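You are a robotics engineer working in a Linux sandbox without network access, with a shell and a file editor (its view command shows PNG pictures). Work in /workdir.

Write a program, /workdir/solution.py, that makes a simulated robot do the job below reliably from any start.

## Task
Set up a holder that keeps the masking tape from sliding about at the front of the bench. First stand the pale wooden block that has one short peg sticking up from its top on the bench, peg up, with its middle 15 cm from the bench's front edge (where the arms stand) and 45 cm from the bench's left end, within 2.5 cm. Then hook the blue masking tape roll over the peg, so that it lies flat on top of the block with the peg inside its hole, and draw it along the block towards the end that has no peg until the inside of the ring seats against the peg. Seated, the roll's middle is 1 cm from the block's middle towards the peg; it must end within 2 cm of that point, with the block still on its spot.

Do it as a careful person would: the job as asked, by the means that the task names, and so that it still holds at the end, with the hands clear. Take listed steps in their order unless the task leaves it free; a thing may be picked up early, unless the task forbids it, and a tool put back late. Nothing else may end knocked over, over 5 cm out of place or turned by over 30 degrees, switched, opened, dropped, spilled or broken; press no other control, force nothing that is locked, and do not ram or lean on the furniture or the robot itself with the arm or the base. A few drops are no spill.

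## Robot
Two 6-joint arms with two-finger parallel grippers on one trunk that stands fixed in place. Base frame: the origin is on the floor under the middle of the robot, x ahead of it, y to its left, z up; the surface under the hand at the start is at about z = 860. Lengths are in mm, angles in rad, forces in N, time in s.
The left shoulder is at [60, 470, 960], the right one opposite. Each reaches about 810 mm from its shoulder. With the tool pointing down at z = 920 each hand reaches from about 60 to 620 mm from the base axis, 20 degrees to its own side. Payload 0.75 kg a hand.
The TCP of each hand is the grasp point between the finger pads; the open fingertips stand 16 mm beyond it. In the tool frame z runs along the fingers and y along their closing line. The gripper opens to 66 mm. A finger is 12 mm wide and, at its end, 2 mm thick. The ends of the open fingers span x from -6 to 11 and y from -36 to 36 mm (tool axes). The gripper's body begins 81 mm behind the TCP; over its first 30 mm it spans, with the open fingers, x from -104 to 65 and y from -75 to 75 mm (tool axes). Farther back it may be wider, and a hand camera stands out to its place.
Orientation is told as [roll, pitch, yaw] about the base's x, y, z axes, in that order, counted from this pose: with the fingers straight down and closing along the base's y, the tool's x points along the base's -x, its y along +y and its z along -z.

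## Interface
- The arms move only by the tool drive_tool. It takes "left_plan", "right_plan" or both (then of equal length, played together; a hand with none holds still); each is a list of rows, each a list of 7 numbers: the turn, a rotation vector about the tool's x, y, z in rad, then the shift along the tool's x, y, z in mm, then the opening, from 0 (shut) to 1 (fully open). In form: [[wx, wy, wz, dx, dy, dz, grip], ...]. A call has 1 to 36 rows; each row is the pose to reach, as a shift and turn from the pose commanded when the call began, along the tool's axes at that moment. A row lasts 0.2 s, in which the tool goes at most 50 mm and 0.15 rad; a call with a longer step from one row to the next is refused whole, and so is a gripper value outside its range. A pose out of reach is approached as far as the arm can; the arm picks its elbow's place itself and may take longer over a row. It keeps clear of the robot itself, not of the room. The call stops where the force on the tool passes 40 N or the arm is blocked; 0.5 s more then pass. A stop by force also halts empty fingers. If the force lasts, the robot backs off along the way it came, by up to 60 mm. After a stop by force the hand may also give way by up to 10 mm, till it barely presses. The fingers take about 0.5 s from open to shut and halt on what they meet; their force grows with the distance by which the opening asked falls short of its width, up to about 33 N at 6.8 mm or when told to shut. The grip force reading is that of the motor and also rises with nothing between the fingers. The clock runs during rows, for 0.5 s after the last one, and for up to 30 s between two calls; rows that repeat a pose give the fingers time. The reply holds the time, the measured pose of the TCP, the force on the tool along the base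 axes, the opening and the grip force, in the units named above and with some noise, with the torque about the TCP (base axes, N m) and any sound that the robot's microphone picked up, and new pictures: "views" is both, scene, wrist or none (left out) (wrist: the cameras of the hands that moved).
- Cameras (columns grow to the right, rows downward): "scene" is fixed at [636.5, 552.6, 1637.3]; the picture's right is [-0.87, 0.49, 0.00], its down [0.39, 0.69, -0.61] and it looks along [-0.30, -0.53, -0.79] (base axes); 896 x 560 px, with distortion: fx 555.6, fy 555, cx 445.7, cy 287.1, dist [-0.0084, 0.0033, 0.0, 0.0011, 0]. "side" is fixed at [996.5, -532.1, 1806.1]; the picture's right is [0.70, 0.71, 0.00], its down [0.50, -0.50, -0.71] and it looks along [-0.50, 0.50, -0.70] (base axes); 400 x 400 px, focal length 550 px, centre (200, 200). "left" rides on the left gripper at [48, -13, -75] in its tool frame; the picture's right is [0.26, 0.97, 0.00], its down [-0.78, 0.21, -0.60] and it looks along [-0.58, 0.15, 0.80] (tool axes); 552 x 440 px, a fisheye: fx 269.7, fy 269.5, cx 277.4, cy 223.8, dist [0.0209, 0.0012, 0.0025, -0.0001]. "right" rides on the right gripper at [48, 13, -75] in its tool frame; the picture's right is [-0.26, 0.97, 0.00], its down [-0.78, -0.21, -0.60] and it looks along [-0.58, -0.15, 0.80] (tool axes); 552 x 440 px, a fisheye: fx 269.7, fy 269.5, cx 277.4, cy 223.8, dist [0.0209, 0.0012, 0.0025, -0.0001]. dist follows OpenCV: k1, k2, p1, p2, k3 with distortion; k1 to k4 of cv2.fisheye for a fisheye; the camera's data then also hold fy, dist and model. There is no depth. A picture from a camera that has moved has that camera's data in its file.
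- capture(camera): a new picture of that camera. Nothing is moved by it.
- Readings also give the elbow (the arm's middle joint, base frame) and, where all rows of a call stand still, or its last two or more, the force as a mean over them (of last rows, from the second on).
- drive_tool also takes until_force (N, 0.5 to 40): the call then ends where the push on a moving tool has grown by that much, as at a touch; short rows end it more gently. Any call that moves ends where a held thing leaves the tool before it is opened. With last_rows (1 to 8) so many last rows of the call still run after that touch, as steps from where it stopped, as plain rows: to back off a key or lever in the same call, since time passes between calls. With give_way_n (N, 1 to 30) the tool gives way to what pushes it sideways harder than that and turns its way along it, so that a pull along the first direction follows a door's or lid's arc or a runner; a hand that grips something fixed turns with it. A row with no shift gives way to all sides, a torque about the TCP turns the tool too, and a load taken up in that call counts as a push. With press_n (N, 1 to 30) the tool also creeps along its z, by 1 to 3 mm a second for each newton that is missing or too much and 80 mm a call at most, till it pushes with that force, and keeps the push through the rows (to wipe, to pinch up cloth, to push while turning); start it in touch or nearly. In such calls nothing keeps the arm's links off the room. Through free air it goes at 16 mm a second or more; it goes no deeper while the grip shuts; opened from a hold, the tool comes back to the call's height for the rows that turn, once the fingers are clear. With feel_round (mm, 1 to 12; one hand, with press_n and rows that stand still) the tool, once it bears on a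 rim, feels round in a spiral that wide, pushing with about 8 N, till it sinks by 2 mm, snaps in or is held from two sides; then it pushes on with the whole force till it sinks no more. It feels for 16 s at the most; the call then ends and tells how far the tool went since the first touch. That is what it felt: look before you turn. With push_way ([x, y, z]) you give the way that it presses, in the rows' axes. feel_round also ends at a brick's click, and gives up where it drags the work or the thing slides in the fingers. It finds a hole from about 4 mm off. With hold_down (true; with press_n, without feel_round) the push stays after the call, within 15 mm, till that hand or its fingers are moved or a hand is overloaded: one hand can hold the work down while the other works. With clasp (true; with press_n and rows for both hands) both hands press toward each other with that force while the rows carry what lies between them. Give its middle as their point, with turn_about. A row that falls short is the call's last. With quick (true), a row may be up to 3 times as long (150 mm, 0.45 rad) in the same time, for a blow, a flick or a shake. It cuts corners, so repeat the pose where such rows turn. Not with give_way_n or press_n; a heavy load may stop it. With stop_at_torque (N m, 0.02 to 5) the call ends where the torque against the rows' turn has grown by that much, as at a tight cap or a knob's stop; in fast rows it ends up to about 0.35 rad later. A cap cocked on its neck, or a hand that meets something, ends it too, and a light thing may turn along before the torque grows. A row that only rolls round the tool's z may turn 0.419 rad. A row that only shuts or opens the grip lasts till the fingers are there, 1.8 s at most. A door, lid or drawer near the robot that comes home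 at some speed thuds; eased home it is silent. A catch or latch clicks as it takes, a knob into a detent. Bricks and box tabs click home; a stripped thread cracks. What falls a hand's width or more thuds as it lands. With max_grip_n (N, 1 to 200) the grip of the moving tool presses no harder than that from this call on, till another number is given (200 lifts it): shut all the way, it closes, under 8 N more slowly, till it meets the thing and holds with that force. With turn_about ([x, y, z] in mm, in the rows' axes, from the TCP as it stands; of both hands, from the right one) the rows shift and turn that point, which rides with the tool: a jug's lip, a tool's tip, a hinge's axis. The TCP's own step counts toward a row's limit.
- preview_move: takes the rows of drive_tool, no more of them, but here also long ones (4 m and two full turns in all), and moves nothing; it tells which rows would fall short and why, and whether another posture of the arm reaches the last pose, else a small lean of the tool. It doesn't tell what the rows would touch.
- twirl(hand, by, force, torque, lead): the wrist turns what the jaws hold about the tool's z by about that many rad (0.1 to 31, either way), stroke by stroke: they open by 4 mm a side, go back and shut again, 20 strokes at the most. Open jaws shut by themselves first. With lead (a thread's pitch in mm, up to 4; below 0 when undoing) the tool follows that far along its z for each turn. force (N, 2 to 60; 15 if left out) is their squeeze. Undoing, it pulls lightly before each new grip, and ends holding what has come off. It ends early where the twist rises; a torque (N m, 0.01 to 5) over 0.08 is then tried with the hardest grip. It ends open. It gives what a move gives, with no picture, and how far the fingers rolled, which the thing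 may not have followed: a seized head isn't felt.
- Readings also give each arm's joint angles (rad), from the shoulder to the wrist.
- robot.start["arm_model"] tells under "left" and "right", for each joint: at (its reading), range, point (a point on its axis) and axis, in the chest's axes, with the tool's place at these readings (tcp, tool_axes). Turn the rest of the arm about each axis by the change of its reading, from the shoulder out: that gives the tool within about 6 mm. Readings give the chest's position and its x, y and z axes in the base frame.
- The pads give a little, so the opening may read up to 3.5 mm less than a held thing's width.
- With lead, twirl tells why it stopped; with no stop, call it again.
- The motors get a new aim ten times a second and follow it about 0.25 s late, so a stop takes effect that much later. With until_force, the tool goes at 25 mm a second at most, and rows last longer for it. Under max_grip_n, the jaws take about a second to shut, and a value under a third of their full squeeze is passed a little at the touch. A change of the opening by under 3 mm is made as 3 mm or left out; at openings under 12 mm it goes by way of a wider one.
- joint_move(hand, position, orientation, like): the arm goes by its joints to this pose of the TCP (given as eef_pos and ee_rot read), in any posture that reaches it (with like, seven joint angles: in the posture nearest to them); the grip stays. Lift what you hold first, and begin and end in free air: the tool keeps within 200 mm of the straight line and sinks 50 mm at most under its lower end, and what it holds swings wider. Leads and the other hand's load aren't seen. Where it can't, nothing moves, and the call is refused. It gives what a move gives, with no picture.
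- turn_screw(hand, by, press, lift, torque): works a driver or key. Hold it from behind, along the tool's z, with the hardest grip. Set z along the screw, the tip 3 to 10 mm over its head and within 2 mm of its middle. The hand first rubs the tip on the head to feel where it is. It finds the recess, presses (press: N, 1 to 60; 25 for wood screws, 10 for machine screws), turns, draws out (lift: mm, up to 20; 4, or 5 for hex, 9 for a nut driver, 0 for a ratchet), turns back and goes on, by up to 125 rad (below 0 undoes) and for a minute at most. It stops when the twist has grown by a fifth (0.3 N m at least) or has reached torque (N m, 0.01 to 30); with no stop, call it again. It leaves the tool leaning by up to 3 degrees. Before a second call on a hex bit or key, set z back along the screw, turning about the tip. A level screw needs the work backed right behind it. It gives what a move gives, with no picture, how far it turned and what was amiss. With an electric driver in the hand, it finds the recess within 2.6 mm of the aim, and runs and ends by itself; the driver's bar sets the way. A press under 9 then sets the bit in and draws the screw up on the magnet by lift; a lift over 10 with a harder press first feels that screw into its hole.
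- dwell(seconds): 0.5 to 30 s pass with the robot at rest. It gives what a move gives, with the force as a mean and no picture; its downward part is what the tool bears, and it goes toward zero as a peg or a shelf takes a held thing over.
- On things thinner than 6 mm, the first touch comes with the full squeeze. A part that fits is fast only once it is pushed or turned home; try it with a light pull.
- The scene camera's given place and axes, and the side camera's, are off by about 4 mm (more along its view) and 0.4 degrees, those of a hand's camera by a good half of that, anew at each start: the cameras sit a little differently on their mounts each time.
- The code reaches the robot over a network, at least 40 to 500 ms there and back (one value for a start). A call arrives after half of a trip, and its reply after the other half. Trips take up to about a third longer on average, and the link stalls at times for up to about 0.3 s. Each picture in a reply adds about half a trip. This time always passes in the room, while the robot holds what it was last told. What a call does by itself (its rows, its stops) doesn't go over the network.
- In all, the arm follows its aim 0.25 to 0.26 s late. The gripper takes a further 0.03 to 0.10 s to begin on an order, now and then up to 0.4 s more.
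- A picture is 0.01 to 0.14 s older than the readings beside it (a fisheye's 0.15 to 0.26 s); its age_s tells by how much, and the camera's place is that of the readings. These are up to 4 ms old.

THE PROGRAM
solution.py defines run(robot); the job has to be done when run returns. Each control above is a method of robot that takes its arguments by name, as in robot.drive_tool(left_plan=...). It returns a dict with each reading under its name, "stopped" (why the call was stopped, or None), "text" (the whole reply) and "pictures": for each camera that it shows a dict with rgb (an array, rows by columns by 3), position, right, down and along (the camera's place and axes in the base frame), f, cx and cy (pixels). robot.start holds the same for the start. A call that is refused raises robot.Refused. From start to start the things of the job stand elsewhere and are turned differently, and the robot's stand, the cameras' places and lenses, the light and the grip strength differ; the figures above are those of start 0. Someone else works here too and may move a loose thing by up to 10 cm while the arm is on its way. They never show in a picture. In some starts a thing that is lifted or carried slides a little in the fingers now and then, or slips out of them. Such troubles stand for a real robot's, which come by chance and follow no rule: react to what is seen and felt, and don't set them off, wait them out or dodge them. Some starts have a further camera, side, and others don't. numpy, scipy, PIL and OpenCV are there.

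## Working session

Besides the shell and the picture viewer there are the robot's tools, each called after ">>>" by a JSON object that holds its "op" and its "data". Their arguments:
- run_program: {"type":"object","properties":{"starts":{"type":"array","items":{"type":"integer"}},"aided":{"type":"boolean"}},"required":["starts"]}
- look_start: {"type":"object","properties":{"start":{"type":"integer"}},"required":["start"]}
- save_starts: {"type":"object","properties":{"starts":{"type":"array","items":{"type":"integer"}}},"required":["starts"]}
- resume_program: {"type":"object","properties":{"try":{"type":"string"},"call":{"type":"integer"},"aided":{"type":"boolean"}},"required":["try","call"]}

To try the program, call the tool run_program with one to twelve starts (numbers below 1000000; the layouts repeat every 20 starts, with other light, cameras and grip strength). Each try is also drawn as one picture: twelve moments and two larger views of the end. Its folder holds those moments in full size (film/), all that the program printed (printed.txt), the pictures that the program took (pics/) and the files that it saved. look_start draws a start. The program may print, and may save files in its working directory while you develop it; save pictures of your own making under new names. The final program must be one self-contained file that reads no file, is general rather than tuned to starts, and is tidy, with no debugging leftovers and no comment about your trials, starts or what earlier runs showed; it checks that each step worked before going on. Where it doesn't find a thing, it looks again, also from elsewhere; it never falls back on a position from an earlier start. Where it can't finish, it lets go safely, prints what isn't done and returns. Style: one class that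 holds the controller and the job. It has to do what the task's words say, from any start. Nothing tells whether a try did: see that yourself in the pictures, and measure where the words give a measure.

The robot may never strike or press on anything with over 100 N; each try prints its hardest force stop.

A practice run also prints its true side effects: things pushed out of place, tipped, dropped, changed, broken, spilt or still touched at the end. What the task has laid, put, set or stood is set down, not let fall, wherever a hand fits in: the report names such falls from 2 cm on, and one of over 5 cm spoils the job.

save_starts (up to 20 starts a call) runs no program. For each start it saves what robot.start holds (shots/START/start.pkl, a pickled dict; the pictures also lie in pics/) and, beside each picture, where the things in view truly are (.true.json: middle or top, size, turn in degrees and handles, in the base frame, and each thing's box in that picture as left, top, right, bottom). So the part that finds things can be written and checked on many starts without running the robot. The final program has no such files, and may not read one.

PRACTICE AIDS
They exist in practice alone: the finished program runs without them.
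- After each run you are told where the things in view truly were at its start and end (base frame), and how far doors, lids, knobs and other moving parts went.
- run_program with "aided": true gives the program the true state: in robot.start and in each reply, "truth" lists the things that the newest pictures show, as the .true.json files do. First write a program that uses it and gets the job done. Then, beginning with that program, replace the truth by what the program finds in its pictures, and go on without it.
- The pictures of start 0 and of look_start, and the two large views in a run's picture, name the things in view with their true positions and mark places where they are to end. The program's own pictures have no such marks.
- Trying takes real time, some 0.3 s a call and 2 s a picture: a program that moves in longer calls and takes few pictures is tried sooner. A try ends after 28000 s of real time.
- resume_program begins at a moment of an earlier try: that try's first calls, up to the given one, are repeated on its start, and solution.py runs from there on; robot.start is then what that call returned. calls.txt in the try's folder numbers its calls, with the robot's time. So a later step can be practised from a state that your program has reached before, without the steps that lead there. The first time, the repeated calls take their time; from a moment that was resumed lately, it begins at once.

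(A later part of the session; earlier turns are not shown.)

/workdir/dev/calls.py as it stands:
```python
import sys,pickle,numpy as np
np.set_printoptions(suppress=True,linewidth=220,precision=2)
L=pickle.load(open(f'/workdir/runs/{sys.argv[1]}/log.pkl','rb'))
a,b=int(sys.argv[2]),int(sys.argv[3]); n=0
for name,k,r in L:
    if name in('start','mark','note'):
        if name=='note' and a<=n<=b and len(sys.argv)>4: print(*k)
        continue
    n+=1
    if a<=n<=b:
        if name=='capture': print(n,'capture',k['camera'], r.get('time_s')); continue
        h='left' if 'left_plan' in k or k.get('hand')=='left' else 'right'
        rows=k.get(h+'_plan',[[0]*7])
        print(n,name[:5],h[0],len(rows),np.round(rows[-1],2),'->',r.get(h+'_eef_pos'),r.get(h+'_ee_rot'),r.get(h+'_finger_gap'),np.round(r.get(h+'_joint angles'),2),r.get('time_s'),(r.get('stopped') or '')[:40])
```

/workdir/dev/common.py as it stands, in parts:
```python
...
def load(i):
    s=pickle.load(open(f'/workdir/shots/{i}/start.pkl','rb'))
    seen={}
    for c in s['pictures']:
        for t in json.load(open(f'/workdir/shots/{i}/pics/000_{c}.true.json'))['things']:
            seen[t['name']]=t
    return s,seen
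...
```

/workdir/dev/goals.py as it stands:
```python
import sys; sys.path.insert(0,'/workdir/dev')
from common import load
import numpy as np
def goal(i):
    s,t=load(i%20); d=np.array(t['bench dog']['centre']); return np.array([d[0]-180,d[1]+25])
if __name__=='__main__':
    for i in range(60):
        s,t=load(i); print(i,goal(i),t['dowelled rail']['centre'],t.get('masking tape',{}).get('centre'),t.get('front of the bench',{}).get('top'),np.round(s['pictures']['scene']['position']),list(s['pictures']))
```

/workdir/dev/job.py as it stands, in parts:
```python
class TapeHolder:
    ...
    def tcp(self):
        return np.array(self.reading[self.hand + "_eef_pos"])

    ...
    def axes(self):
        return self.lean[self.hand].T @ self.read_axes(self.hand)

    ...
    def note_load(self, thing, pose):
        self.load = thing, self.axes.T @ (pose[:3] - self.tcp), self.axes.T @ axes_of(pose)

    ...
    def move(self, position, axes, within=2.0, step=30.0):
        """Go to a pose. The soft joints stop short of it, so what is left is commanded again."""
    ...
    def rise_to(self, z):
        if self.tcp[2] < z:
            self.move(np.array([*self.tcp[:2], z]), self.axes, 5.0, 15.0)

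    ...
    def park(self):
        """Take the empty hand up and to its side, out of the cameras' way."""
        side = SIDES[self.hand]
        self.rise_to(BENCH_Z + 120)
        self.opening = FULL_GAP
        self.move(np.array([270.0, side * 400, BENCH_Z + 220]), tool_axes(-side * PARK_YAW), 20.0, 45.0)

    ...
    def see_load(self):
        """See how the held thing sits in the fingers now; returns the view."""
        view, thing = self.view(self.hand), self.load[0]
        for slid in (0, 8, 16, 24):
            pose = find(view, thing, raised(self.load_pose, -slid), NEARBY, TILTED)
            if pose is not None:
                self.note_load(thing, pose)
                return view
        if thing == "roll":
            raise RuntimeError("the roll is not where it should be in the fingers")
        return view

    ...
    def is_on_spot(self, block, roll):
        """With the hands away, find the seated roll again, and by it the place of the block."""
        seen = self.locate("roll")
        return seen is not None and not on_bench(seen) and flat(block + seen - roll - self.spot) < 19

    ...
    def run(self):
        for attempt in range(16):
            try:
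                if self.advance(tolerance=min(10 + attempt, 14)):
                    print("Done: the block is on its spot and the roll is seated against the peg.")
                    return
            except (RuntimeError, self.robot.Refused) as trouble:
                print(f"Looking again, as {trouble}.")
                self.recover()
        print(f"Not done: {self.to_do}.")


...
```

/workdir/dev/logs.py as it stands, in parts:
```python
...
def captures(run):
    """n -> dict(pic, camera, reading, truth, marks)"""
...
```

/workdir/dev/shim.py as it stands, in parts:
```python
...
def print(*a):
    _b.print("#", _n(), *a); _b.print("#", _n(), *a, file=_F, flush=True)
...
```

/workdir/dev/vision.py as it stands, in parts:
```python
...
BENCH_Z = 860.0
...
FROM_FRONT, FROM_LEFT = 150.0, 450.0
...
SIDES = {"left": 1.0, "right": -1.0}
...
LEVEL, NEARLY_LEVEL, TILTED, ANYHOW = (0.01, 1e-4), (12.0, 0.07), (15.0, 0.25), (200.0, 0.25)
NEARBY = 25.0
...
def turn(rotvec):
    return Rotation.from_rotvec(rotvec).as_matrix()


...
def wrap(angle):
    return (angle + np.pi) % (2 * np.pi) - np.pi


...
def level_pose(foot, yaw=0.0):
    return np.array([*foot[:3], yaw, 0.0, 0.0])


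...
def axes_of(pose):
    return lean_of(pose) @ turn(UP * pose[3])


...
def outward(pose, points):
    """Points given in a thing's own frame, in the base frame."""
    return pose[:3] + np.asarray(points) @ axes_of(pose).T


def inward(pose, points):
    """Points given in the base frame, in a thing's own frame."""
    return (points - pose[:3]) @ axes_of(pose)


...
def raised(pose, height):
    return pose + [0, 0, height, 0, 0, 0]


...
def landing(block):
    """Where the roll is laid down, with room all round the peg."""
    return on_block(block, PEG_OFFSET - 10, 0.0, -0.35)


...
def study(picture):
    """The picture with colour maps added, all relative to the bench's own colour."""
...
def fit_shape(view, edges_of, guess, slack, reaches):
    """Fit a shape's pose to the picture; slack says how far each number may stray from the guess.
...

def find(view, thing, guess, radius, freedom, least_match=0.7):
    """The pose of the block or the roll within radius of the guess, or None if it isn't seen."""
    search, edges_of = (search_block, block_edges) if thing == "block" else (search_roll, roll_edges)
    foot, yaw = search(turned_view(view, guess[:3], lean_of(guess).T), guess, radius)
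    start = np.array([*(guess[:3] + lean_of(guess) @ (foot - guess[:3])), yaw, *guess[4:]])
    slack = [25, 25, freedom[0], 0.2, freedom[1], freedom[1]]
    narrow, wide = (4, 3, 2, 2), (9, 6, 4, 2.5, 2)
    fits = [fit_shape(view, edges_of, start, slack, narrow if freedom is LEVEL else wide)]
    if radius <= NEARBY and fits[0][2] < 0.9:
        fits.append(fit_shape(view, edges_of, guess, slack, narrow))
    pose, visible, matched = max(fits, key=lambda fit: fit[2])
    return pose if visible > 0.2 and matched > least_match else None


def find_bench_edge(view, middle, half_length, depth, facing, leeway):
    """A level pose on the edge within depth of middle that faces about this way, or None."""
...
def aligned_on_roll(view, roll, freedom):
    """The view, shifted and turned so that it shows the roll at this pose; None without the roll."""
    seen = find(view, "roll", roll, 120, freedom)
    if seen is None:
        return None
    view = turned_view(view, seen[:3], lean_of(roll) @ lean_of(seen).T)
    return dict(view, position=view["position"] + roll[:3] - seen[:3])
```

View /tmp/a.png

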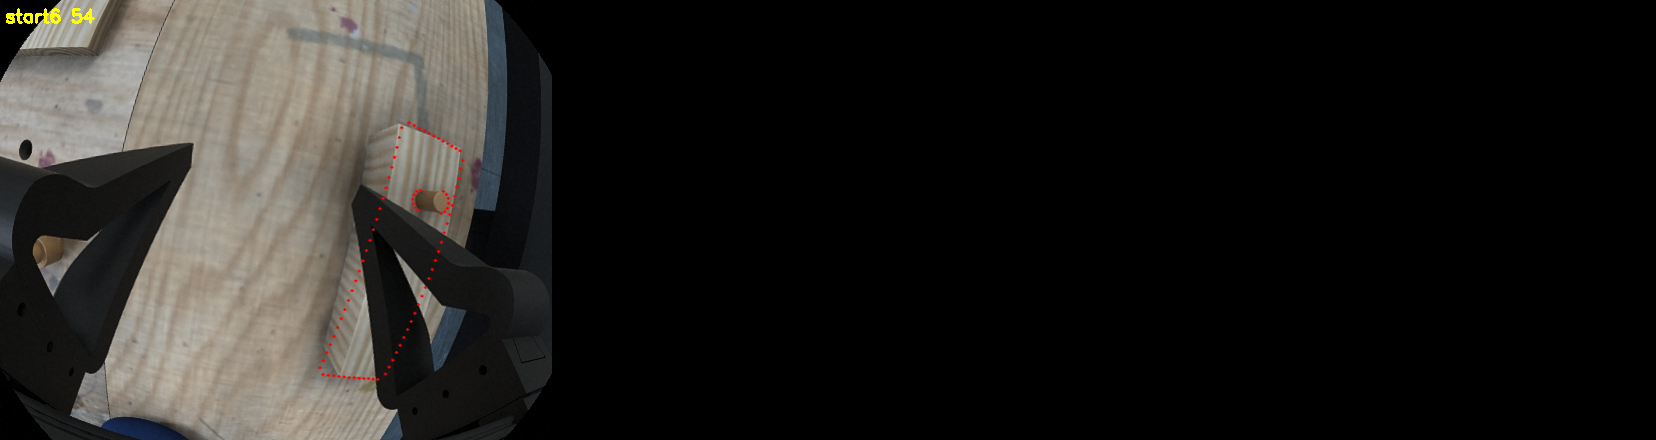

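```bash
cd /workdir/dev; python3 - <<'E'
v=open('vision.py').read(); j=open('job.py').read()
def sub(s,a,b):
    assert s.count(a)==1,(a,s.count(a))
    return s.replace(a,b)
v=sub(v,'''def find(view, thing, guess, radius, freedom, least_match=0.7):
    """The pose of the block or the roll within radius of the guess, or None if it isn't seen."""
''','''def find(view, thing, guess, radius, freedom, least_match=0.7, sinks=(0,)):
    """The pose of the block or the roll within radius of the guess, or None if it isn't seen.

    A near guess is also tried as it stands, lowered by each of the sinks.
    """
''')
v=sub(v,'''    if radius <= NEARBY and fits[0][2] < 0.9:
        fits.append(fit_shape(view, edges_of, guess, slack, narrow))
''','''    for sink in sinks:
        if radius <= NEARBY and max(fit[2] for fit in fits) < 0.85:
            fits.append(fit_shape(view, edges_of, raised(guess, -sink), slack, narrow))
''')
j=sub(j,'''        for slid in (0, 8, 16, 24):
            pose = find(view, thing, raised(self.load_pose, -slid), NEARBY, TILTED)
            if pose is not None:
                self.note_load(thing, pose)
                return view
        if thing == "roll":
''','''        pose = find(view, thing, self.load_pose, NEARBY, TILTED, 0.62, sinks=(0, 8, 16, 24))
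        if pose is not None:
            self.note_load(thing, pose)
        elif thing == "roll":
''')
j=sub(j,'''        """Take the empty hand up and to its side, out of the cameras' way."""
        side = SIDES[self.hand]
        self.rise_to(BENCH_Z + 120)
''','''        """Take the empty hand back along its fingers and to its side, out of the cameras' way."""
        side, fingers, rise = SIDES[self.hand], self.axes[:, 2], BENCH_Z + 120 - self.tcp[2]
        if rise > 0:
            self.move(self.tcp + fingers * rise / fingers[2], self.axes, 8.0, 15.0)
''')
open('vision.py','w').write(v); open('job.py','w').write(j)
E
cat vision.py job.py > /tmp/prog.py; cat > t14.py <<'E'
import sys; sys.path.insert(0,'/tmp')
from prog import *
from common import load
from goals import goal
np.set_printoptions(suppress=True,linewidth=200,precision=1)
for i in range(int(sys.argv[1]),int(sys.argv[2])):
    s,t=load(i); V={c:study(s['pictures'][c]) for c in ('scene','side') if c in s['pictures']}
    tr=np.array(t['masking tape']['centre']); g=goal(i)
    roll=find(V['scene'],'roll',level_pose([420,50,860]),450,LEVEL)
    blk=find(V['scene'],'block',level_pose([420,50,860]),450,LEVEL)
    if roll is None or blk is None: print(i,'hidden'); continue
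    tb=np.array(t['dowelled rail']['centre'])
    # offset of the scene frame at the goal: where the scene camera would put a block top at the goal
    off=(blk[:2]-tb[:2]+roll[:2]-tr[:2])/2
    front=None; out=[]
    for c in V:
        v=aligned_on_roll(V[c],roll,LEVEL)
        if v is None: out.append(f'{c} noroll'); continue
        if front is None: front=find_bench_edge(v,(300,50),300,200,np.pi,0.16)
        if front is None: out.append(f'{c} nofront'); continue
        end=find_bench_edge(v,(front[0]+200,500),190,300,front[3]-np.pi/2,0.0)
        if end is None: out.append(f'{c} noend'); continue
        span=-inward(end,roll[:3])[0]
        spot=outward(front,[-FROM_FRONT,inward(front,roll[:3])[1]+FROM_LEFT-span,0])
        out.append(f'{c} {spot[:2]-off-g}')
    print(i,*out)
E
export OMP_NUM_THREADS=1; (python3 t14.py 0 30 > /tmp/o1 &  python3 t14.py 30 60 > /tmp/o2; wait); cat /tmp/o1 /tmp/o2
```

```text
0 scene noend side [ 0.8 -4.8]
1 scene [-0.4  2.4] side noend
2 scene [ 1.3 -5.8] side noend
3 scene [-0.1 -2.4] side [-0.1 -2.8]
4 scene [-0.5 -0.4] side [-0.5 -1.9]
5 scene [-0.5  2.4] side noend
6 scene [-2.8  6.7] side [-2.8  2.3]
7 scene [0.4 0.5] side [ 0.4 -1. ]
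8 scene noend side [ 0.6 -2.1]
9 scene [-1.2  1.2] side [-1.2  0.7]
10 scene [ 1.  -5.6] side noend
11 scene [-0.1 -3.2] side [-0.1 -3.7]
12 scene [-4.2 -2.5] side [-4.1 -0.3]
13 scene [-0.2 -0.1] side [-0.2 -1.3]
14 scene [ 1.1 -2.7] side noend
15 scene [-0.  -5.7] side noend
16 scene noend side [ 0.3 -2.6]
17 scene [ 1.5 -4.2] side noend
18 scene [ 0.7 -2.4] side noend
19 scene noend side [ 1.2 -1.7]
20 scene [ 1.3 -2.6] side noend
21 scene noend side [ 0.9 -1.2]
22 scene [-0.5  1.6] side [-0.5 -0.7]
23 scene [ 0.2 -3.8] side [ 0.2 -2. ]
24 scene noend side [-0.4 -0.7]
25 scene noend side noend
26 scene noend side [ 3.5 -4.7]
27 scene [ 0.2 -9.7] side noend
28 scene [-0.3 -2.3] side noend
29 scene [ 0.4 -1.9] side [ 0.4 -1.9]
30 scene [-0.8 -3.5] side noend
31 scene noend side [-0.3  3.4]
32 scene [-0.5  1. ] side [-0.5 -1.4]
33 scene noend side [-0.4  0.6]
34 scene [-0.7 -1. ] side [-0.7 -1.2]
35 scene noend side [-1.5  1.8]
36 scene [ 0.4 -3.6] side noend
37 scene [-1.  -0.7] side [-1.  -1.2]
38 scene [ 0.4 -3.7] side [ 0.5 -3.8]
39 scene [-0.3 -1.4] side noend
40 scene noend side [-0.  -0.1]
41 scene [0.4 0. ] side noend
42 scene noend side [-0.7  3.3]
43 scene [-0.6  2. ] side noend
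44 scene [-1.8  3. ] side [-1.8  1.4]
45 scene noend side [ 0.1 -0.1]
46 scene noend side [-2.6 -0.4]
47 scene [-1.2 -1. ] side [-1.2 -1. ]
48 scene [-0.7 -0.2] side [-0.7 -1.8]
49 scene [-0.1 -3.5] side [-0.1 -3.6]
50 scene [ 0.  -2.5] side noend
51 scene noend side [-1.2 -1.5]
52 scene [ 0.8 -7.5] side [ 0.8 -3.6]
53 scene [-2.9  0.9] side [-2.9  0.7]
54 scene [ 1.  -1.9] side noend
55 scene noend side [0.2 0.7]
56 scene [ 0.3 -5.6] side noend
57 scene [ 1.1 -3.4] side [ 1.1 -2.4]
58 scene [-1.6 -0.1] side noend
59 scene [ 0.  -1.7] side [ 0.  -1.5]
```

```bash
cd /workdir/dev; sed -i 's/min(10 + attempt, 14)/min(9 + attempt, 12)/; s/self.spot) < 19/self.spot) < 17/' job.py; grep -n "min(9\|< 17" job.py; cat vision.py job.py shim.py > ../solution.py
```

```text
411:        return seen is not None and not on_bench(seen) and flat(block + seen - roll - self.spot) < 17
447:                if self.advance(tolerance=min(9 + attempt, 12)):
```

>>> {"op": "run_program", "data": {"starts": [8,26,46,15,19,9], "aided": true}}

```text
start 8: the program ran to its end; ended at 164 s after 149 calls; force stops 0; side effects: none; picture: runs/011_start8/film.png
truly, at the start (base frame, mm): dowelled rail middle [401.0, -224.0, 880.0], turned -90.0 degrees; front of the bench top [450.0, -550.0, 860.0], turned -90.0 degrees; masking tape middle [473.0, 152.0, 872.0], turned 85.0 degrees; dowel peg middle [401.0, -264.0, 900.0], slid to 0.0 (shut 0.0, open 18.0); bench dog middle [650.0, -25.0, 886.0], turned -90.0 degrees; pine lid panel middle [705.0, -253.0, 868.0], turned -90.0 degrees
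truly, at the end (base frame, mm): dowelled rail middle [466.0, -5.0, 880.0], turned -89.0 degrees; front of the bench top [450.0, -550.0, 860.0], turned -90.0 degrees; masking tape middle [467.0, -13.0, 912.0], turned 47.0 degrees; dowel peg middle [467.0, -45.0, 900.0], slid to 0.0 (shut 0.0, open 18.0)
truly, parts that move: dowel peg slides from 0 (shut) to 18 (open) mm: 0 at the start, 0 to 0 on the way, 0 at the end; top drawer unit drawer slides from 0 (shut) to 445 (open) mm: 0 at the start, 0 to 0 on the way, 0 at the end; second drawer unit drawer slides from 0 (shut) to 445 (open) mm: 0 at the start, 0 to 0 on the way, 0 at the end
# 14 Looking again, as the block has been moved.
< holder play 12.7 way 13.5
< holder play 0.1 way 0.1
# 149 Done: the block is on its spot and the roll is seated against the peg.
calls 149 time 163.6

start 26: the program ran to its end; ended at 263 s after 207 calls; force stops 0; side effects: none; picture: runs/011_start26/film.png
truly, at the start (base frame, mm): dowelled rail middle [516.0, -23.0, 880.0], turned -90.0 degrees; front of the bench top [450.0, -450.0, 860.0], turned -90.0 degrees; masking tape middle [560.0, 279.0, 872.0], turned 95.0 degrees; oil dish middle [660.0, -603.0, 875.0], turned -82.0 degrees; dowel peg middle [516.0, -63.0, 900.0], slid to 0.0 (shut 0.0, open 18.0); sanding block middle [675.0, -498.0, 875.0], turned -19.0 degrees; pegged walnut rail middle [702.0, -828.0, 871.0], turned 7.0 degrees; pegged pine rail middle [742.0, -733.0, 871.0], turned -6.0 degrees; wax tin lid middle [670.0, -940.0, 883.0], turned -80.0 degrees; bench dog middle [650.0, 75.0, 886.0], turned -90.0 degrees; wax tin middle [670.0, -940.0, 872.0], turned -80.0 degrees
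truly, at the end (base frame, mm): dowelled rail middle [475.0, 97.0, 880.0], turned -90.0 degrees; front of the bench top [450.0, -450.0, 860.0], turned -90.0 degrees; masking tape middle [474.0, 90.0, 912.0], turned 56.0 degrees; dowel peg middle [475.0, 57.0, 900.0], slid to 0.0 (shut 0.0, open 18.0)
truly, parts that move: dowel peg slides from 0 (shut) to 18 (open) mm: 0 at the start, 0 to 0 on the way, 0 at the end; top drawer unit drawer slides from 0 (shut) to 445 (open) mm: 0 at the start, 0 to 0 on the way, 0 at the end; second drawer unit drawer slides from 0 (shut) to 445 (open) mm: 0 at the start, 0 to 0 on the way, 0 at the end
> slide_block #48 right [482.54  -7.69 860.    -1.58   0.     0.  ]
< holder play 10.3 way 10.8
< holder play -0.3 way -0.3
# 207 Done: the block is on its spot and the roll is seated against the peg.
calls 207 time 262.8

start 46: the program ran to its end; ended at 239 s after 164 calls; force stops 0; side effects: none; picture: runs/011_start46/film.png
truly, at the start (base frame, mm): dowelled rail middle [516.0, -23.0, 880.0], turned -90.0 degrees; front of the bench top [450.0, -450.0, 860.0], turned -90.0 degrees; masking tape middle [560.0, 279.0, 872.0], turned 95.0 degrees; oil dish middle [660.0, -603.0, 875.0], turned -82.0 degrees; dowel peg middle [516.0, -63.0, 900.0], slid to 0.0 (shut 0.0, open 18.0); sanding block middle [675.0, -498.0, 875.0], turned -19.0 degrees; pegged walnut rail middle [702.0, -828.0, 871.0], turned 7.0 degrees; pegged pine rail middle [742.0, -733.0, 871.0], turned -6.0 degrees; wax tin lid middle [670.0, -940.0, 883.0], turned -80.0 degrees; bench dog middle [650.0, 75.0, 886.0], turned -90.0 degrees; wax tin middle [670.0, -940.0, 872.0], turned -80.0 degrees
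truly, at the end (base frame, mm): dowelled rail middle [471.0, 102.0, 880.0], turned -90.0 degrees; front of the bench top [450.0, -450.0, 860.0], turned -90.0 degrees; masking tape middle [470.0, 94.0, 912.0], turned 56.0 degrees; dowel peg middle [471.0, 62.0, 900.0], slid to 0.0 (shut 0.0, open 18.0)
truly, parts that move: dowel peg slides from 0 (shut) to 18 (open) mm: 0 at the start, 0 to 0 on the way, 0 at the end; top drawer unit drawer slides from 0 (shut) to 445 (open) mm: 0 at the start, 0 to 0 on the way, 0 at the end
# 9 Looking again, as the block has been moved.
  # 33 STOPPED stopped in row 4 (left hand): the held thing left the tool; the commanded pose is now the measured one
# 33 Looking again, as the block slipped out of the fingers.
< holder play 9.4 way 9.7
< holder play -0.3 way -0.3
# 164 Done: the block is on its spot and the roll is seated against the peg.
calls 164 time 237.9

start 15: the program ran to its end; ended at 209 s after 181 calls; force stops 1, the hardest at 40 N; side effects: none; picture: runs/011_start15/film.png
truly, at the start (base frame, mm): dowelled rail middle [305.0, -252.0, 880.0], turned -90.0 degrees; front of the bench top [400.0, -500.0, 860.0], turned -90.0 degrees; masking tape middle [432.0, 208.0, 872.0], turned -98.0 degrees; dowel peg middle [305.0, -292.0, 900.0], slid to 0.0 (shut 0.0, open 18.0); pine lid panel middle [552.0, -175.0, 868.0], turned -90.0 degrees; walnut panel middle [547.0, -365.0, 868.0], turned -90.0 degrees; bench dog middle [600.0, 25.0, 886.0], turned -90.0 degrees; sanding block middle [522.0, -515.0, 875.0], turned -19.0 degrees
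truly, at the end (base frame, mm): dowelled rail middle [420.0, 41.0, 880.0], turned -90.0 degrees; front of the bench top [400.0, -500.0, 860.0], turned -90.0 degrees; masking tape middle [424.0, 33.0, 912.0], turned -141.0 degrees; sanding block middle [522.0, -515.0, 875.0], turned -19.0 degrees; walnut panel middle [547.0, -365.0, 868.0], turned -90.0 degrees; oil dish middle [507.0, -620.0, 875.0], turned -82.0 degrees; pine lid panel middle [552.0, -175.0, 868.0], turned -90.0 degrees; oil brush middle [625.0, -560.0, 868.0], turned 85.0 degrees
truly, parts that move: dowel peg slides from 0 (shut) to 18 (open) mm: 0 at the start, 0 to 0 on the way, 0 at the end
# 13 Looking again, as the block has been moved.
  # 45 STOPPED stopped in row 2 (right hand): the force on the tool passed its limit at 40 N (the readings are from after the stop
# 45 Looking again, as the right hand was stopped (stopped in row 2 (right hand): the force on the tool passed its limit at 40 N (the readings are from after the stop); the commanded pose is now the measured one).
  # 49 STOPPED stopped in row 15 (right hand): the held thing left the tool; the commanded pose is now the measured one
# 49 While clearing the hand away: the block slipped out of the fingers.
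< holder play 20.1 way 20.9
< holder play 0.0 way 0.3
# 181 Done: the block is on its spot and the roll is seated against the peg.
calls 181 time 209.3

start 19: the program ran to its end; ended at 162 s after 133 calls; force stops 0; side effects: none; picture: runs/011_start19/film.png
truly, at the start (base frame, mm): dowelled rail middle [414.0, -151.0, 880.0], turned -90.0 degrees; front of the bench top [400.0, -550.0, 860.0], turned -90.0 degrees; masking tape middle [479.0, 165.0, 872.0], turned 5.0 degrees; dowel peg middle [414.0, -191.0, 900.0], slid to 0.0 (shut 0.0, open 18.0); bench dog middle [600.0, -25.0, 886.0], turned -90.0 degrees; pine lid panel middle [655.0, -157.0, 868.0], turned -90.0 degrees; walnut panel middle [650.0, -357.0, 868.0], turned -90.0 degrees
truly, at the end (base frame, mm): dowelled rail middle [420.0, -5.0, 880.0], turned -90.0 degrees; front of the bench top [400.0, -550.0, 860.0], turned -90.0 degrees; masking tape middle [423.0, -12.0, 912.0], turned -34.0 degrees; sanding block middle [625.0, -497.0, 875.0], turned -19.0 degrees; dowel peg middle [421.0, -45.0, 900.0], slid to 0.0 (shut 0.0, open 18.0); walnut panel middle [650.0, -357.0, 868.0], turned -90.0 degrees
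truly, parts that move: dowel peg slides from 0 (shut) to 18 (open) mm: 0 at the start, 0 to 0 on the way, 0 at the end; top drawer unit drawer slides from 0 (shut) to 445 (open) mm: 0 at the start, 0 to 0 on the way, 0 at the end; second drawer unit drawer slides from 0 (shut) to 445 (open) mm: 0 at the start, 0 to 0 on the way, 0 at the end
< holder play 17.8 way 18.0
< holder play -1.0 way -0.9
# 133 Done: the block is on its spot and the roll is seated against the peg.
calls 133 time 162.1

start 9: the program ran to its end; ended at 243 s after 199 calls; force stops 0; side effects: none; picture: runs/011_start9/film.png
truly, at the start (base frame, mm): dowelled rail middle [308.0, -96.0, 880.0], turned -90.0 degrees; masking tape middle [375.0, 345.0, 872.0], turned 163.0 degrees; dowel peg middle [308.0, -136.0, 900.0], slid to 0.0 (shut 0.0, open 18.0); pine lid panel middle [554.0, -175.0, 868.0], turned -90.0 degrees; bench dog middle [600.0, 25.0, 886.0], turned -90.0 degrees
truly, at the end (base frame, mm): dowelled rail middle [421.0, 52.0, 880.0], turned -89.0 degrees; front of the bench top [400.0, -500.0, 860.0], turned -90.0 degrees; masking tape middle [431.0, 43.0, 912.0], turned 116.0 degrees; sanding block middle [524.0, -515.0, 875.0], turned -19.0 degrees; walnut panel middle [549.0, -365.0, 868.0], turned -90.0 degrees; oil dish middle [509.0, -620.0, 875.0], turned -82.0 degrees; pine lid panel middle [554.0, -175.0, 868.0], turned -90.0 degrees
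truly, parts that move: dowel peg slides from 0 (shut) to 18 (open) mm: 0 at the start, 0 to 0 on the way, 0 at the end; top drawer unit drawer slides from 0 (shut) to 445 (open) mm: 0 at the start, 0 to 0 on the way, 0 at the end; second drawer unit drawer slides from 0 (shut) to 445 (open) mm: 0 at the start, 0 to 0 on the way, 0 at the end
# 14 Looking again, as the block has been moved.
< holder play 19.5 way 28.8
< holder play -0.2 way 1.4
# 199 Done: the block is on its spot and the roll is seated against the peg.
calls 199 time 242.5
```

```bash
cd /workdir/dev; cut -c1-150 ../runs/011_start15/notes.txt | awk '/# 18 /,/# 62 /' | head -60; python3 calls.py 011_start15 30 50 | cut -c1-200
```

```text
  # 18 scene rail [334, -328, 880] y-91.0 t0 tape [432, 208, 872] y-98.0 t0
      roll vis 1.00 match 1.00 [429.6 199.2 856.1] [-0.  -0.2  0.2]
  # 19 scene rail [334, -328, 880] y-91.0 t0 tape [432, 208, 872] y-98.0 t0
      block vis 0.80 match 1.00 [ 333.7 -339.3  860. ] [-91.   0.   0.]
> move_block #19 right [430.89 195.34 860.    -0.     0.     0.  ]
> take #19 right block [ 333.68 -339.25  860.     -1.59    0.      0.  ]
  # 23 right rail [334, -328, 880] y-91.0 t0 tape [432, 208, 872] y-98.0 t0
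      block vis 0.99 match 1.00 [ 334.4 -326.6  862.3] [-88.2  -0.8  -0.2]
  # 26 right rail [334, -328, 880] y-91.0 t0 tape [432, 208, 872] y-98.0 t0
      block vis 1.00 match 0.94 [ 334.7 -324.4  862.3] [-88.1   0.1   0.4]
  # 34 right rail [336, -328, 880] y-91.0 t0 tape [432, 208, 872] y-98.0 t0
      block vis 0.86 match 0.39 [ 327.5 -331.4  857.5] [-80.   -0.5   2.4]
      block vis 0.72 match 0.80 [ 336.2 -324.3  862.1] [-88.5   0.1   0.3]
      block vis 0.70 match 0.66 [ 334.2 -318.1  861.6] [-88.5  -0.1   3.5]
      block vis 0.86 match 0.34 [ 336.3 -327.1  848.3] [-90.3   5.3   0.7]
      block vis 0.91 match 0.27 [ 332.1 -327.6  840.2] [-88.1   4.4   2.3]
< take #34 [ 1.67 14.64  2.27  0.05  0.    0.  ] tcp [ 336.1 -324.7  891.9] gap 49.4
> carry #34 right [416.44  28.39 897.27  -1.52   0.     0.  ]
  # 38 right rail [334, -326, 891] y-92.0 t2 tape [432, 208, 872] y-98.0 t0
      block vis 0.69 match 0.25 [ 336.2 -308.6  888.6] [-83.8   3.6  -2.3]
      block vis 0.67 match 0.61 [ 336.2 -327.7  892.8] [-88.9   3.2  -5.4]
      block vis 0.64 match 0.62 [ 329.8 -321.   890.3] [-88.6   2.9   4.8]
      block vis 0.82 match 0.66 [ 331.9 -326.5  873.1] [-88.9   0.7   5.5]
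      block vis 0.79 match 0.89 [ 336.1 -322.2  873.9] [-88.9   0.6  -1.7]
  # 44 right rail [416, 19, 918] y-90.0 t1 tape [432, 208, 872] y-98.0 t0
      block vis 0.79 match 0.78 [415.9  29.4 899.6] [-87.1   0.2   0. ]
      block vis 0.79 match 0.79 [415.7  29.4 899.6] [-87.1   0.2   0.4]
      block vis 0.77 match 0.58 [414.   33.5 899.1] [-87.1   0.7   2.9]
      block vis 0.82 match 0.53 [418.6  33.1 890. ] [-87.    2.5  -2.6]
      block vis 0.87 match 0.40 [415.6  31.6 883. ] [-86.5   7.7   3. ]
> set_down #44 right [416.44  28.39 862.27  -1.52   0.     0.  ]
  # 45 STOPPED stopped in row 2 (right hand): the force on the tool passed its limit at 40 N (the readings are from after the stop); the commanded pos
# 45 Looking again, as the right hand was stopped (stopped in row 2 (right hand): the force on the tool passed its limit at 40 N (the readings are fro
> recover #45 right
> carry #46 right [ 335.36 -324.61  897.27   -1.54    0.      0.  ]
  # 48 right rail [415, 16, 928] y-90.0 t1 tape [432, 208, 872] y-98.0 t0
      block vis 0.82 match 0.59 [409.2  20.2 911.3] [-87.6  -1.9  10.1]
      block vis 0.79 match 0.73 [415.2  26.5 910.1] [-87.2   0.3  -0. ]
      block vis 0.77 match 0.47 [415.5  29.9 907.9] [-86.9   3.7  -0.3]
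      block vis 0.86 match 0.46 [419.3  27.1 898. ] [-87.2   1.6  -4.3]
      block vis 0.86 match 0.42 [414.7  27.1 895.8] [-87.1   1.3   3. ]
  # 49 STOPPED stopped in row 15 (right hand): the held thing left the tool; the commanded pose is now the measured one
# 49 While clearing the hand away: the block slipped out of the fingers.
  # 54 scene rail [357, -223, 880] y-92.0 t0 tape [432, 208, 872] y-98.0 t0
      roll vis 1.00 match 1.00 [429.6 199.1 856.1] [-0.  -0.2  0.2]
  # 55 scene rail [357, -223, 880] y-92.0 t0 tape [432, 208, 872] y-98.0 t0
      block vis 1.00 match 0.99 [ 356.9 -234.2  860. ] [-91.6   0.    0. ]
> move_block #55 right [430.9  195.34 860.    -0.     0.     0.  ]
> take #55 right block [ 356.88 -234.24  860.     -1.6     0.      0.  ]
  # 59 right rail [357, -223, 880] y-92.0 t0 tape [432, 208, 872] y-98.0 t0
      block vis 1.00 match 1.00 [ 358.2 -218.2  862.8] [-89.3   0.1  -0.5]
  # 63 right rail [357, -223, 880] y-92.0 t0 tape [432, 208, 872] y-98.0 t0
      block vis 1.00 match 0.99 [ 358.  -218.5  862.6] [-89.2  -0.    0.3]
  # 71 right rail [358, -223, 880] y-92.0 t0 tape [432, 208, 872] y-98.0 t0
      block vis 0.87 match 0.31 [ 348.6 -223.2  862.8] [-76.4   4.3  -1. ]
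      block vis 0.72 match 0.79 [ 358.7 -219.3  862.2] [-89.6   0.5   0.4]
      block vis 0.73 match 0.56 [ 356.4 -218.6  860.2] [-90.8   3.4   3.1]
      block vis 0.78 match 0.38 [ 359.9 -216.2  852.4] [-90.4   4.1  -0.5]
      block vis 0.92 match 0.41 [ 354.3 -220.4  841. ] [-89.7   4.9   3.1]
< take #71 [ 1.65 15.75  2.63  0.04  0.    0.  ] tcp [ 358.3 -219.4  891.8] gap 49.4
30 drive r 1 [-0.   -0.01  0.   -1.66 -0.13  5.77  1.  ] -> [336.3, -325.5, 896.6] [0.047, 0.253, -1.527] 66.1 [ 0.34 -0.06  0.    2.25  0.3   0.86  1.68] 39.6 
31 drive r 1 [ 0.   -0.   -0.   -0.13 -1.05  4.4   1.  ] -> [336.2, -325.0, 892.3] [0.047, 0.25, -1.527] 66.1 [ 0.34 -0.05  0.    2.26  0.3   0.84  1.68] 40.3 
32 drive r 3 [0. 0. 0. 0. 0. 0. 0.] -> [336.2, -324.7, 891.9] [0.047, 0.253, -1.527] 49.4 [ 0.34 -0.05  0.    2.26  0.31  0.84  1.68] 41.7 
33 dwell r 1 [0 0 0 0 0 0 0] -> [336.1, -324.7, 891.9] [0.047, 0.253, -1.527] 49.4 [ 0.34 -0.05  0.    2.26  0.31  0.84  1.68] 42.7 
34 capture right None
35 drive r 3 [  0.     0.     0.     8.36   1.   -34.16   0.  ] -> [329.9, -327.6, 913.8] [0.005, 0.236, -1.534] 49.4 [ 0.34 -0.09  0.    2.21  0.27  0.96  1.72] 44.9 
36 drive r 1 [ -0.04   0.02  -0.01   5.71   6.67 -12.09   0.  ] -> [333.6, -324.7, 923.6] [0.037, 0.252, -1.529] 49.4 [ 0.34 -0.12  0.    2.2   0.28  0.96  1.72] 45.7 
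37 dwell r 1 [0 0 0 0 0 0 0] -> [334.2, -324.5, 924.6] [0.04, 0.251, -1.529] 49.4 [ 0.34 -0.12  0.    2.2   0.28  0.96  1.72] 46.7 
38 capture right None
39 drive r 19 [  0.04  -0.01  -0.02 341.17  94.39  72.23   0.  ] -> [422.7, 25.5, 955.1] [0.037, 0.239, -1.503] 49.4 [0.9  0.98 0.   0.35 0.13 1.61 2.42] 51.5 
40 drive r 1 [ 0.03  0.    0.   -0.2  -6.8   6.94  0.  ] -> [415.5, 27.7, 932.5] [-0.005, 0.218, -1.508] 49.4 [0.9  1.   0.   0.39 0.15 1.59 2.42] 52.5 
41 drive r 1 [ -0.01   0.02  -0.     2.71   0.72 -15.35   0.  ] -> [415.0, 28.2, 938.8] [0.0, 0.23, -1.506] 49.4 [0.9  0.98 0.   0.41 0.15 1.58 2.42] 53.4 
42 drive r 1 [-0.01  0.01  0.    0.86  1.24 -9.34  0.  ] -> [415.7, 27.5, 950.6] [0.01, 0.246, -1.502] 49.4 [0.9  0.96 0.   0.42 0.16 1.58 2.42] 54.1 
43 dwell r 1 [0 0 0 0 0 0 0] -> [415.7, 27.4, 950.7] [0.011, 0.246, -1.504] 49.4 [0.9  0.95 0.   0.42 0.16 1.58 2.42] 55.2 
44 capture right None
45 drive r 2 [-0.01 -0.   -0.   -5.48 -0.22 15.75  0.  ] -> [415.8, 24.6, 935.5] [0.009, 0.243, -1.508] 49.4 [0.9  0.91 0.   0.55 0.16 1.49 2.41] 56.9 stopped in row 2 (right hand): the force
46 drive r 2 [  0.     0.     0.     6.02   0.22 -24.26   0.  ] -> [415.0, 24.3, 960.8] [0.012, 0.244, -1.506] 49.4 [0.9  0.94 0.   0.41 0.16 1.6  2.42] 57.9 
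47 dwell r 1 [0 0 0 0 0 0 0] -> [414.9, 24.3, 960.8] [0.01, 0.244, -1.506] 49.4 [0.9  0.94 0.   0.4  0.16 1.6  2.42] 58.9 
48 capture right None
49 drive r 18 [  -0.     -0.01    0.02 -338.02 -101.08  -71.53    0.  ] -> [350.8, -255.6, 946.2] [-0.002, 0.25, -1.522] 0.0 [0.51 0.01 0.   1.97 0.26 1.06 1.92] 63.5 stopped in row 15 (right hand): t
50 drive r 3 [0. 0. 0. 0. 0. 0. 1.] -> [350.7, -255.4, 946.2] [-0.002, 0.25, -1.522] 66.1 [0.51 0.01 0.   1.97 0.26 1.06 1.92] 65.0 
```

```bash
cd /workdir/dev; grep -v "vis " ../runs/011_start26/notes.txt | cut -c1-130 | sed -n 4,45p;  grep -v "vis " ../runs/011_start9/notes.txt | cut -c1-130 | grep "^[<>#]"
```

```text
  # 5 side rail [516, -23, 880] y-90.0 t0 tape [560, 279, 872] y95.0 t0
< find_spot #5 [483.34  84.93 860.    -1.58   0.     0.  ] tcp [ 269.5 -401.2 1075.7] gap 66.0
  # 6 scene rail [516, -23, 880] y-90.0 t0 tape [560, 279, 872] y95.0 t0
> move_block #6 right [570.41 265.37 860.     0.1    0.     0.  ]
> take #6 right block [525.2  -30.77 860.    -1.58   0.     0.  ]
  # 9 right rail [516, -23, 880] y-90.0 t0 tape [560, 279, 872] y95.0 t0
  # 12 right rail [516, -23, 880] y-90.0 t0 tape [560, 279, 872] y95.0 t0
  # 20 right rail [517, -23, 880] y-90.0 t0 tape [560, 279, 872] y95.0 t0
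< take #20 [-3.99  4.99  9.69 -0.07  0.    0.  ] tcp [521.7 -26.7 897.9] gap 49.5
> carry #20 right [512.85  -2.63 904.69  -1.65   0.     0.  ]
  # 25 right rail [518, -21, 913] y-90.0 t0 tape [560, 279, 872] y95.0 t0
  # 30 right rail [509, 1, 919] y-90.0 t1 tape [560, 279, 872] y95.0 t0
> set_down #30 right [512.85  -2.63 869.69  -1.65   0.     0.  ]
< set_down #39 None tcp [512.4  -3.2 897.9] gap 49.5
  # 41 right rail [508, 0, 880] y-90.0 t1 tape [560, 279, 872] y95.0 t0
  # 47 scene rail [508, 0, 880] y-90.0 t0 tape [560, 279, 872] y95.0 t0
  # 48 scene rail [508, 0, 880] y-90.0 t0 tape [560, 279, 872] y95.0 t0
> move_block #48 right [570.42 265.39 860.     0.09   0.     0.  ]
> slide_block #48 right [482.54  -7.69 860.    -1.58   0.     0.  ]
  # 51 left rail [508, 0, 880] y-90.0 t0 tape [560, 279, 872] y95.0 t0
  # 55 left rail [508, 0, 880] y-90.0 t0 tape [560, 279, 872] y95.0 t0
  # 67 scene rail [479, 3, 880] y-89.0 t0 tape [560, 279, 872] y95.0 t0
  # 68 scene rail [479, 3, 880] y-89.0 t0 tape [560, 279, 872] y95.0 t0
> move_block #68 right [570.41 265.4  860.     0.09   0.     0.  ]
> take #68 left block [488.77  -5.76 860.    -1.56   0.     0.  ]
  # 71 left rail [479, 3, 880] y-89.0 t0 tape [560, 279, 872] y95.0 t0
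  # 79 left rail [479, 3, 880] y-89.0 t0 tape [560, 279, 872] y95.0 t0
  # 89 left rail [480, 3, 880] y-89.0 t0 tape [560, 279, 872] y95.0 t0
< take #89 [-4.44 15.31 -0.44  0.04  0.    0.  ] tcp [483.8   9.7 885.9] gap 49.5
> carry #89 left [478.9  100.24 894.56  -1.54   0.     0.  ]
  # 94 left rail [482, 2, 919] y-89.0 t0 tape [560, 279, 872] y95.0 t0
  # 101 left rail [472, 96, 910] y-91.0 t1 tape [560, 279, 872] y95.0 t0
> set_down #101 left [478.9  100.24 859.56  -1.54   0.     0.  ]
< set_down #109 None tcp [478.2  99.7 887.8] gap 49.5
  # 111 left rail [475, 95, 880] y-90.0 t0 tape [560, 279, 872] y95.0 t0
  # 116 scene rail [475, 95, 880] y-90.0 t0 tape [560, 279, 872] y95.0 t0
  # 117 scene rail [475, 95, 880] y-90.0 t0 tape [560, 279, 872] y95.0 t0
> hook_roll #117 right [570.43 265.35 860.     0.1    0.     0.  ]
> take #117 left roll [570.43 265.35 860.    -2.62   0.     0.  ]
  # 120 left rail [475, 95, 880] y-90.0 t0 tape [560, 279, 872] y95.0 t0
  # 127 left rail [475, 95, 880] y-90.0 t0 tape [560, 279, 872] y95.0 t0
  # 136 left rail [475, 95, 880] y-90.0 t0 tape [562, 282, 873] y99.0 t1
> find_spot #3 right [366.17 346.79 860.    -0.     0.     0.  ]
< find_spot #5 [407.65  49.9  860.    -1.58   0.     0.  ] tcp [ 273.5 -397.3 1076.9] gap 66.0
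> move_block #7 right [366.17 346.79 860.    -0.     0.     0.  ]
> take #7 right block [ 313.06 -102.65  860.     -1.57    0.      0.  ]
# 14 Looking again, as the block has been moved.
> recover #14 right
> move_block #21 right [366.16 346.77 860.    -0.     0.     0.  ]
> take #21 right block [ 343.95 -151.06  860.     -1.58    0.      0.  ]
< take #37 [-5.49  7.2  -8.36  0.13  0.    0.  ] tcp [ 337.7 -144.5  879.3] gap 49.3
> carry #37 right [402.16  57.1  886.64  -1.45   0.     0.  ]
> set_down #45 right [402.16  57.1  851.64  -1.45   0.     0.  ]
< set_down #51 None tcp [401.1  56.3 877.4] gap 49.3
> move_block #59 right [366.17 346.77 860.    -0.     0.     0.  ]
> take #59 left block [389.8   52.01 860.    -1.53   0.     0.  ]
< take #77 [12.98  4.74 -2.7  -0.1   0.    0.  ] tcp [402.8  57.4 886.9] gap 49.3
> carry #77 left [420.63  54.64 892.3   -1.67   0.     0.  ]
> set_down #86 left [420.63  54.64 857.3   -1.67   0.     0.  ]
< set_down #96 None tcp [423.1  51.7 886.7] gap 49.3
> hook_roll #105 right [366.17 346.76 860.    -0.     0.     0.  ]
> take #105 left roll [366.17 346.76 860.    -2.62   0.     0.  ]
< take #119 [ 8.33  0.83 -0.74  0.    0.    0.  ] tcp [351.8 387.6 880.7] gap 15.3
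> carry #119 left [339.75 -45.43 942.26  -3.48   0.     0.  ]
> carry #127 left [432.72  15.35 945.77  -3.58   0.     0.  ]
> set_down #132 left [432.72  15.35 902.77  -3.58   0.     0.  ]
< set_down #144 None tcp [450.3  57.1 923.5] gap 15.3
> seat_roll #152 right [423.51   9.21 900.    -0.     0.     0.  ]
> see_holder #152 left [410.74  46.33 860.    -1.57   0.     0.  ] [423.51   9.21 900.    -3.14   0.     0.  ]
< holder play 19.5 way 28.8
> draw_roll #155 left [426.53  46.35 859.4   -1.65   0.    -0.  ] [435.67   8.71 899.4   -3.22   0.     0.  ]
> see_holder #193 left [425.17  51.93 859.01  -1.65   0.     0.  ] [429.88  45.33 898.66  -3.22   0.     0.  ]
< holder play -0.2 way 1.4
> is_on_spot #198 left [424.06  51.56 859.75  -1.65   0.    -0.  ] [433.25  41.37 899.75  -3.22   0.     0.  ]
# 199 Done: the block is on its spot and the roll is seated against the peg.
```

```bash
cd /workdir/dev; cat > t15.py <<'E'
import pickle,glob,numpy as np
rows=[]
for f in sorted(glob.glob('/workdir/runs/0[01][0-9]_*/log.pkl')):
    if f.split('/')[3][:3] in ('002','003','004','007'): continue
    L=pickle.load(open(f,'rb')); n=0
    for name,k,r in L:
        if name in('start','mark','note'): continue
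        n+=1
        if name!='drive_tool': continue
        h='left' if 'left_plan' in k else 'right'
        rows.append((r[h+'_joint angles'][3],np.linalg.norm(r[h+'_wrist_force']),r[h+'_eef_pos'][2]))
        if r.get('stopped') and 'force' in r['stopped']: print(f,n,r['text'][:900])
rows=np.array(rows)
for a,b in ((0,.3),(.3,.4),(.4,.5),(.5,.6),(.6,.7),(.7,.8),(.8,1),(1,1.4),(1.4,3)):
    s=rows[(rows[:,0]>=a)&(rows[:,0]<b)]
    if len(s): print(a,b,len(s),np.percentile(s[:,1],[50,90,100]).round(1), 'strain',round(np.cos(a/2)/.97,3))
E
python3 t15.py
```

```text
/workdir/runs/011_start15/log.pkl 45 time_s: 56.9
left_eef_pos: [271.9, 401.1, 1079.4]
left_ee_rot: [-0.007, -0.012, -0.798]
left_wrist_force: [3.1, -2.7, 3.4]
left_ft_torque: [0.08, 0.24, 0.04]
left_finger_gap: 66.1
left_finger_force: 0.0
left_joint angles: [0.304, -0.452, 0.0, 1.946, 0.012, 1.642, -0.494]
left_elbow: [-14.1, 492.9, 1255.9]
right_eef_pos: [415.8, 24.6, 935.5]
right_ee_rot: [0.009, 0.243, -1.508]
right_wrist_force: [-21.8, -26.8, -8.3]
right_ft_torque: [0.18, -0.28, -0.02]
right_finger_gap: 49.4
right_finger_force: 32.9
right_joint angles: [0.897, 0.911, 0.0, 0.552, 0.155, 1.492, 2.407]
right_elbow: [230.9, -256.1, 1096.9]
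right joints allow a turn about the tool's z of: [0.524, -5.411]
chest position: [0.1, -0.1, 960.0]
chest axes: [[1.0, 0.0, 0.0], [0.0, 1.0, 0.0], [0.0, 0.0, 1.0]]
stops so far: 1, the hardest at 40 N
stopped in row 2 (right hand): the force on the tool passed its limit at 40 N (the readi
0 0.3 4 [8.  9.2 9.3] strain 1.031
0.3 0.4 2 [20.5 24.3 25.3] strain 1.019
0.4 0.5 13 [19.9 35.8 37.6] strain 1.01
0.5 0.6 8 [17.8 34.3 35.5] strain 0.999
0.6 0.7 18 [28.  35.  36.6] strain 0.985
0.7 0.8 83 [18.  32.6 38.1] strain 0.968
0.8 1 353 [13.9 28.5 34.4] strain 0.95
1 1.4 432 [10.9 24.9 31.5] strain 0.905
1.4 3 417 [ 8.2 13.4 20.5] strain 0.788
```

```bash
cd /workdir/dev; cat > t16.py <<'E'
from logs import *
import glob
for f in sorted(glob.glob('/workdir/runs/*/log.pkl')):
    run=f.split('/')[3]
    if int(run[:3])<int(sys.argv[1]): continue
    C=captures(run); look=None
    for n,c in C.items():
        names=[m[0] for m in c['marks']]
        if c['camera']=='left' and c['step']=='carry' and 'block' in names and 'roll' in names:
            b=max((m[1] for m in c['marks'] if m[0]=='block'),key=lambda o:o[2]); r=max((m[1] for m in c['marks'] if m[0]=='roll'),key=lambda o:o[2])
            tb=c['truth']['dowelled rail']; d=V.wrap(b[0][3]-np.radians(tb['yaw']))
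            rel=V.landing(V.level_pose(b[0],b[0][3]))[:3]-r[0][:3]
            pred=(rel-V.turn(V.UP*-d)@rel)
            look=(d,pred,b[2])
        if c['camera']=='scene' and look is not None:
            tb=c['truth']['dowelled rail']; tr=c['truth']['masking tape']
            want=V.landing(V.level_pose(tb['centre'],np.radians(tb['yaw'])))
            print(run,'yaw err',round(np.degrees(look[0]),1),'match',round(look[2],2),'landing err',np.array(tr['centre'][:2])-want[:2],'predicted',look[1][:2]); look=None
E
python3 t16.py 8
```

```text
008_start16 yaw err -2.1 match 1.0 landing err [ 5.5 -2. ] predicted [ 2.2 -3. ]
008_start25 yaw err -1.3 match 0.97 landing err [ 1.5 -0. ] predicted [ 1.5 -1.8]
008_start39 yaw err 0.8 match 1.0 landing err [-4.  3.] predicted [-0.9  1. ]
008_start47 yaw err 0.0 match 1.0 landing err [3. 4.] predicted [-0.  0.]
008_start5 yaw err -1.8 match 0.96 landing err [ 3. -3.] predicted [ 2.  -2.5]
010_start6 yaw err 3.7 match 1.0 landing err [-3.  9.] predicted [-4.8  5.2]
011_start15 yaw err 0.7 match 0.98 landing err [5. 1.] predicted [-0.7  1.1]
011_start19 yaw err 1.2 match 0.96 landing err [-2.5  4. ] predicted [-1.4  1.7]
011_start26 yaw err 3.9 match 1.0 landing err [-5. 12.] predicted [-4.6  5.6]
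011_start46 yaw err 3.7 match 0.99 landing err [-4. 13.] predicted [-4.8  5.4]
011_start8 yaw err 3.5 match 1.0 landing err [-5.5  9. ] predicted [-4.   4.4]
011_start9 yaw err -4.8 match 0.94 landing err [13. -7.] predicted [ 5.4 -7.7]
```

```bash
cd /workdir/dev; python3 - <<'E'
s=open('t16.py').read()
s=s.replace("pred=(rel-V.turn(V.UP*-d)@rel)","err=V.axes_of(b[0])@V.turn(-V.UP*np.radians(tb['yaw'])); pred=rel-err.T@(V.landing(b[0])[:3]-r[0][:3]); d=np.array([d,*b[0][4:],*r[0][4:]])")
s=s.replace("round(np.degrees(look[0]),1)","np.degrees(look[0])").replace("'predicted',look[1][:2]","'predicted',look[1][:2],'rest',np.array(tr['centre'][:2])-want[:2]-look[1][:2]")
open('t16.py','w').write(s)
E
python3 t16.py 8
```

```text
008_start16 yaw err [-2.1 -0.2 -1.9  0.1 -0.2] match 1.0 landing err [ 5.5 -2. ] predicted [ 5.  -3.2] rest [0.4 1.2]
008_start25 yaw err [-1.3  1.  -0.8 -0.1 -0.2] match 0.97 landing err [ 1.5 -0. ] predicted [ 2.5 -0.4] rest [-1.   0.4]
008_start39 yaw err [ 0.8  1.7  0.4  0.2 -3.2] match 1.0 landing err [-4.  3.] predicted [-1.3  3.1] rest [-2.7 -0.1]
008_start47 yaw err [ 0.   1.7 -0.9  0.  -0.4] match 1.0 landing err [3. 4.] predicted [1.3 2.4] rest [1.7 1.6]
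008_start5 yaw err [-1.8  1.2 -1.2 -0.4  0.1] match 0.96 landing err [ 3. -3.] predicted [ 3.7 -0.7] rest [-0.7 -2.3]
010_start6 yaw err [3.7 3.2 0.1 0.1 0. ] match 1.0 landing err [-3.  9.] predicted [-4.7  9.8] rest [ 1.7 -0.8]
011_start15 yaw err [ 0.7  0.7 -1.4  0.2  0.1] match 0.98 landing err [5. 1.] predicted [1.5 2. ] rest [ 3.5 -1. ]
011_start19 yaw err [1.2 1.9 0.4 0.3 0.5] match 0.96 landing err [-2.5  4. ] predicted [-1.9  4.2] rest [-0.6 -0.2]
011_start26 yaw err [ 3.9  2.8  0.   0.  -0.1] match 1.0 landing err [-5. 12.] predicted [-4.3  9.9] rest [-0.7  2.1]
011_start46 yaw err [ 3.7  3.2 -0.1  0.3  0.1] match 0.99 landing err [-4. 13.] predicted [-4.4 10.1] rest [0.4 2.9]
011_start8 yaw err [ 3.5  0.7  0.8 -0.1  0. ] match 1.0 landing err [-5.5  9. ] predicted [-5.1  5.6] rest [-0.4  3.4]
011_start9 yaw err [-4.8  1.  -2.6  0.4 -0.1] match 0.94 landing err [13. -7.] predicted [ 9. -6.] rest [ 4. -1.]
```

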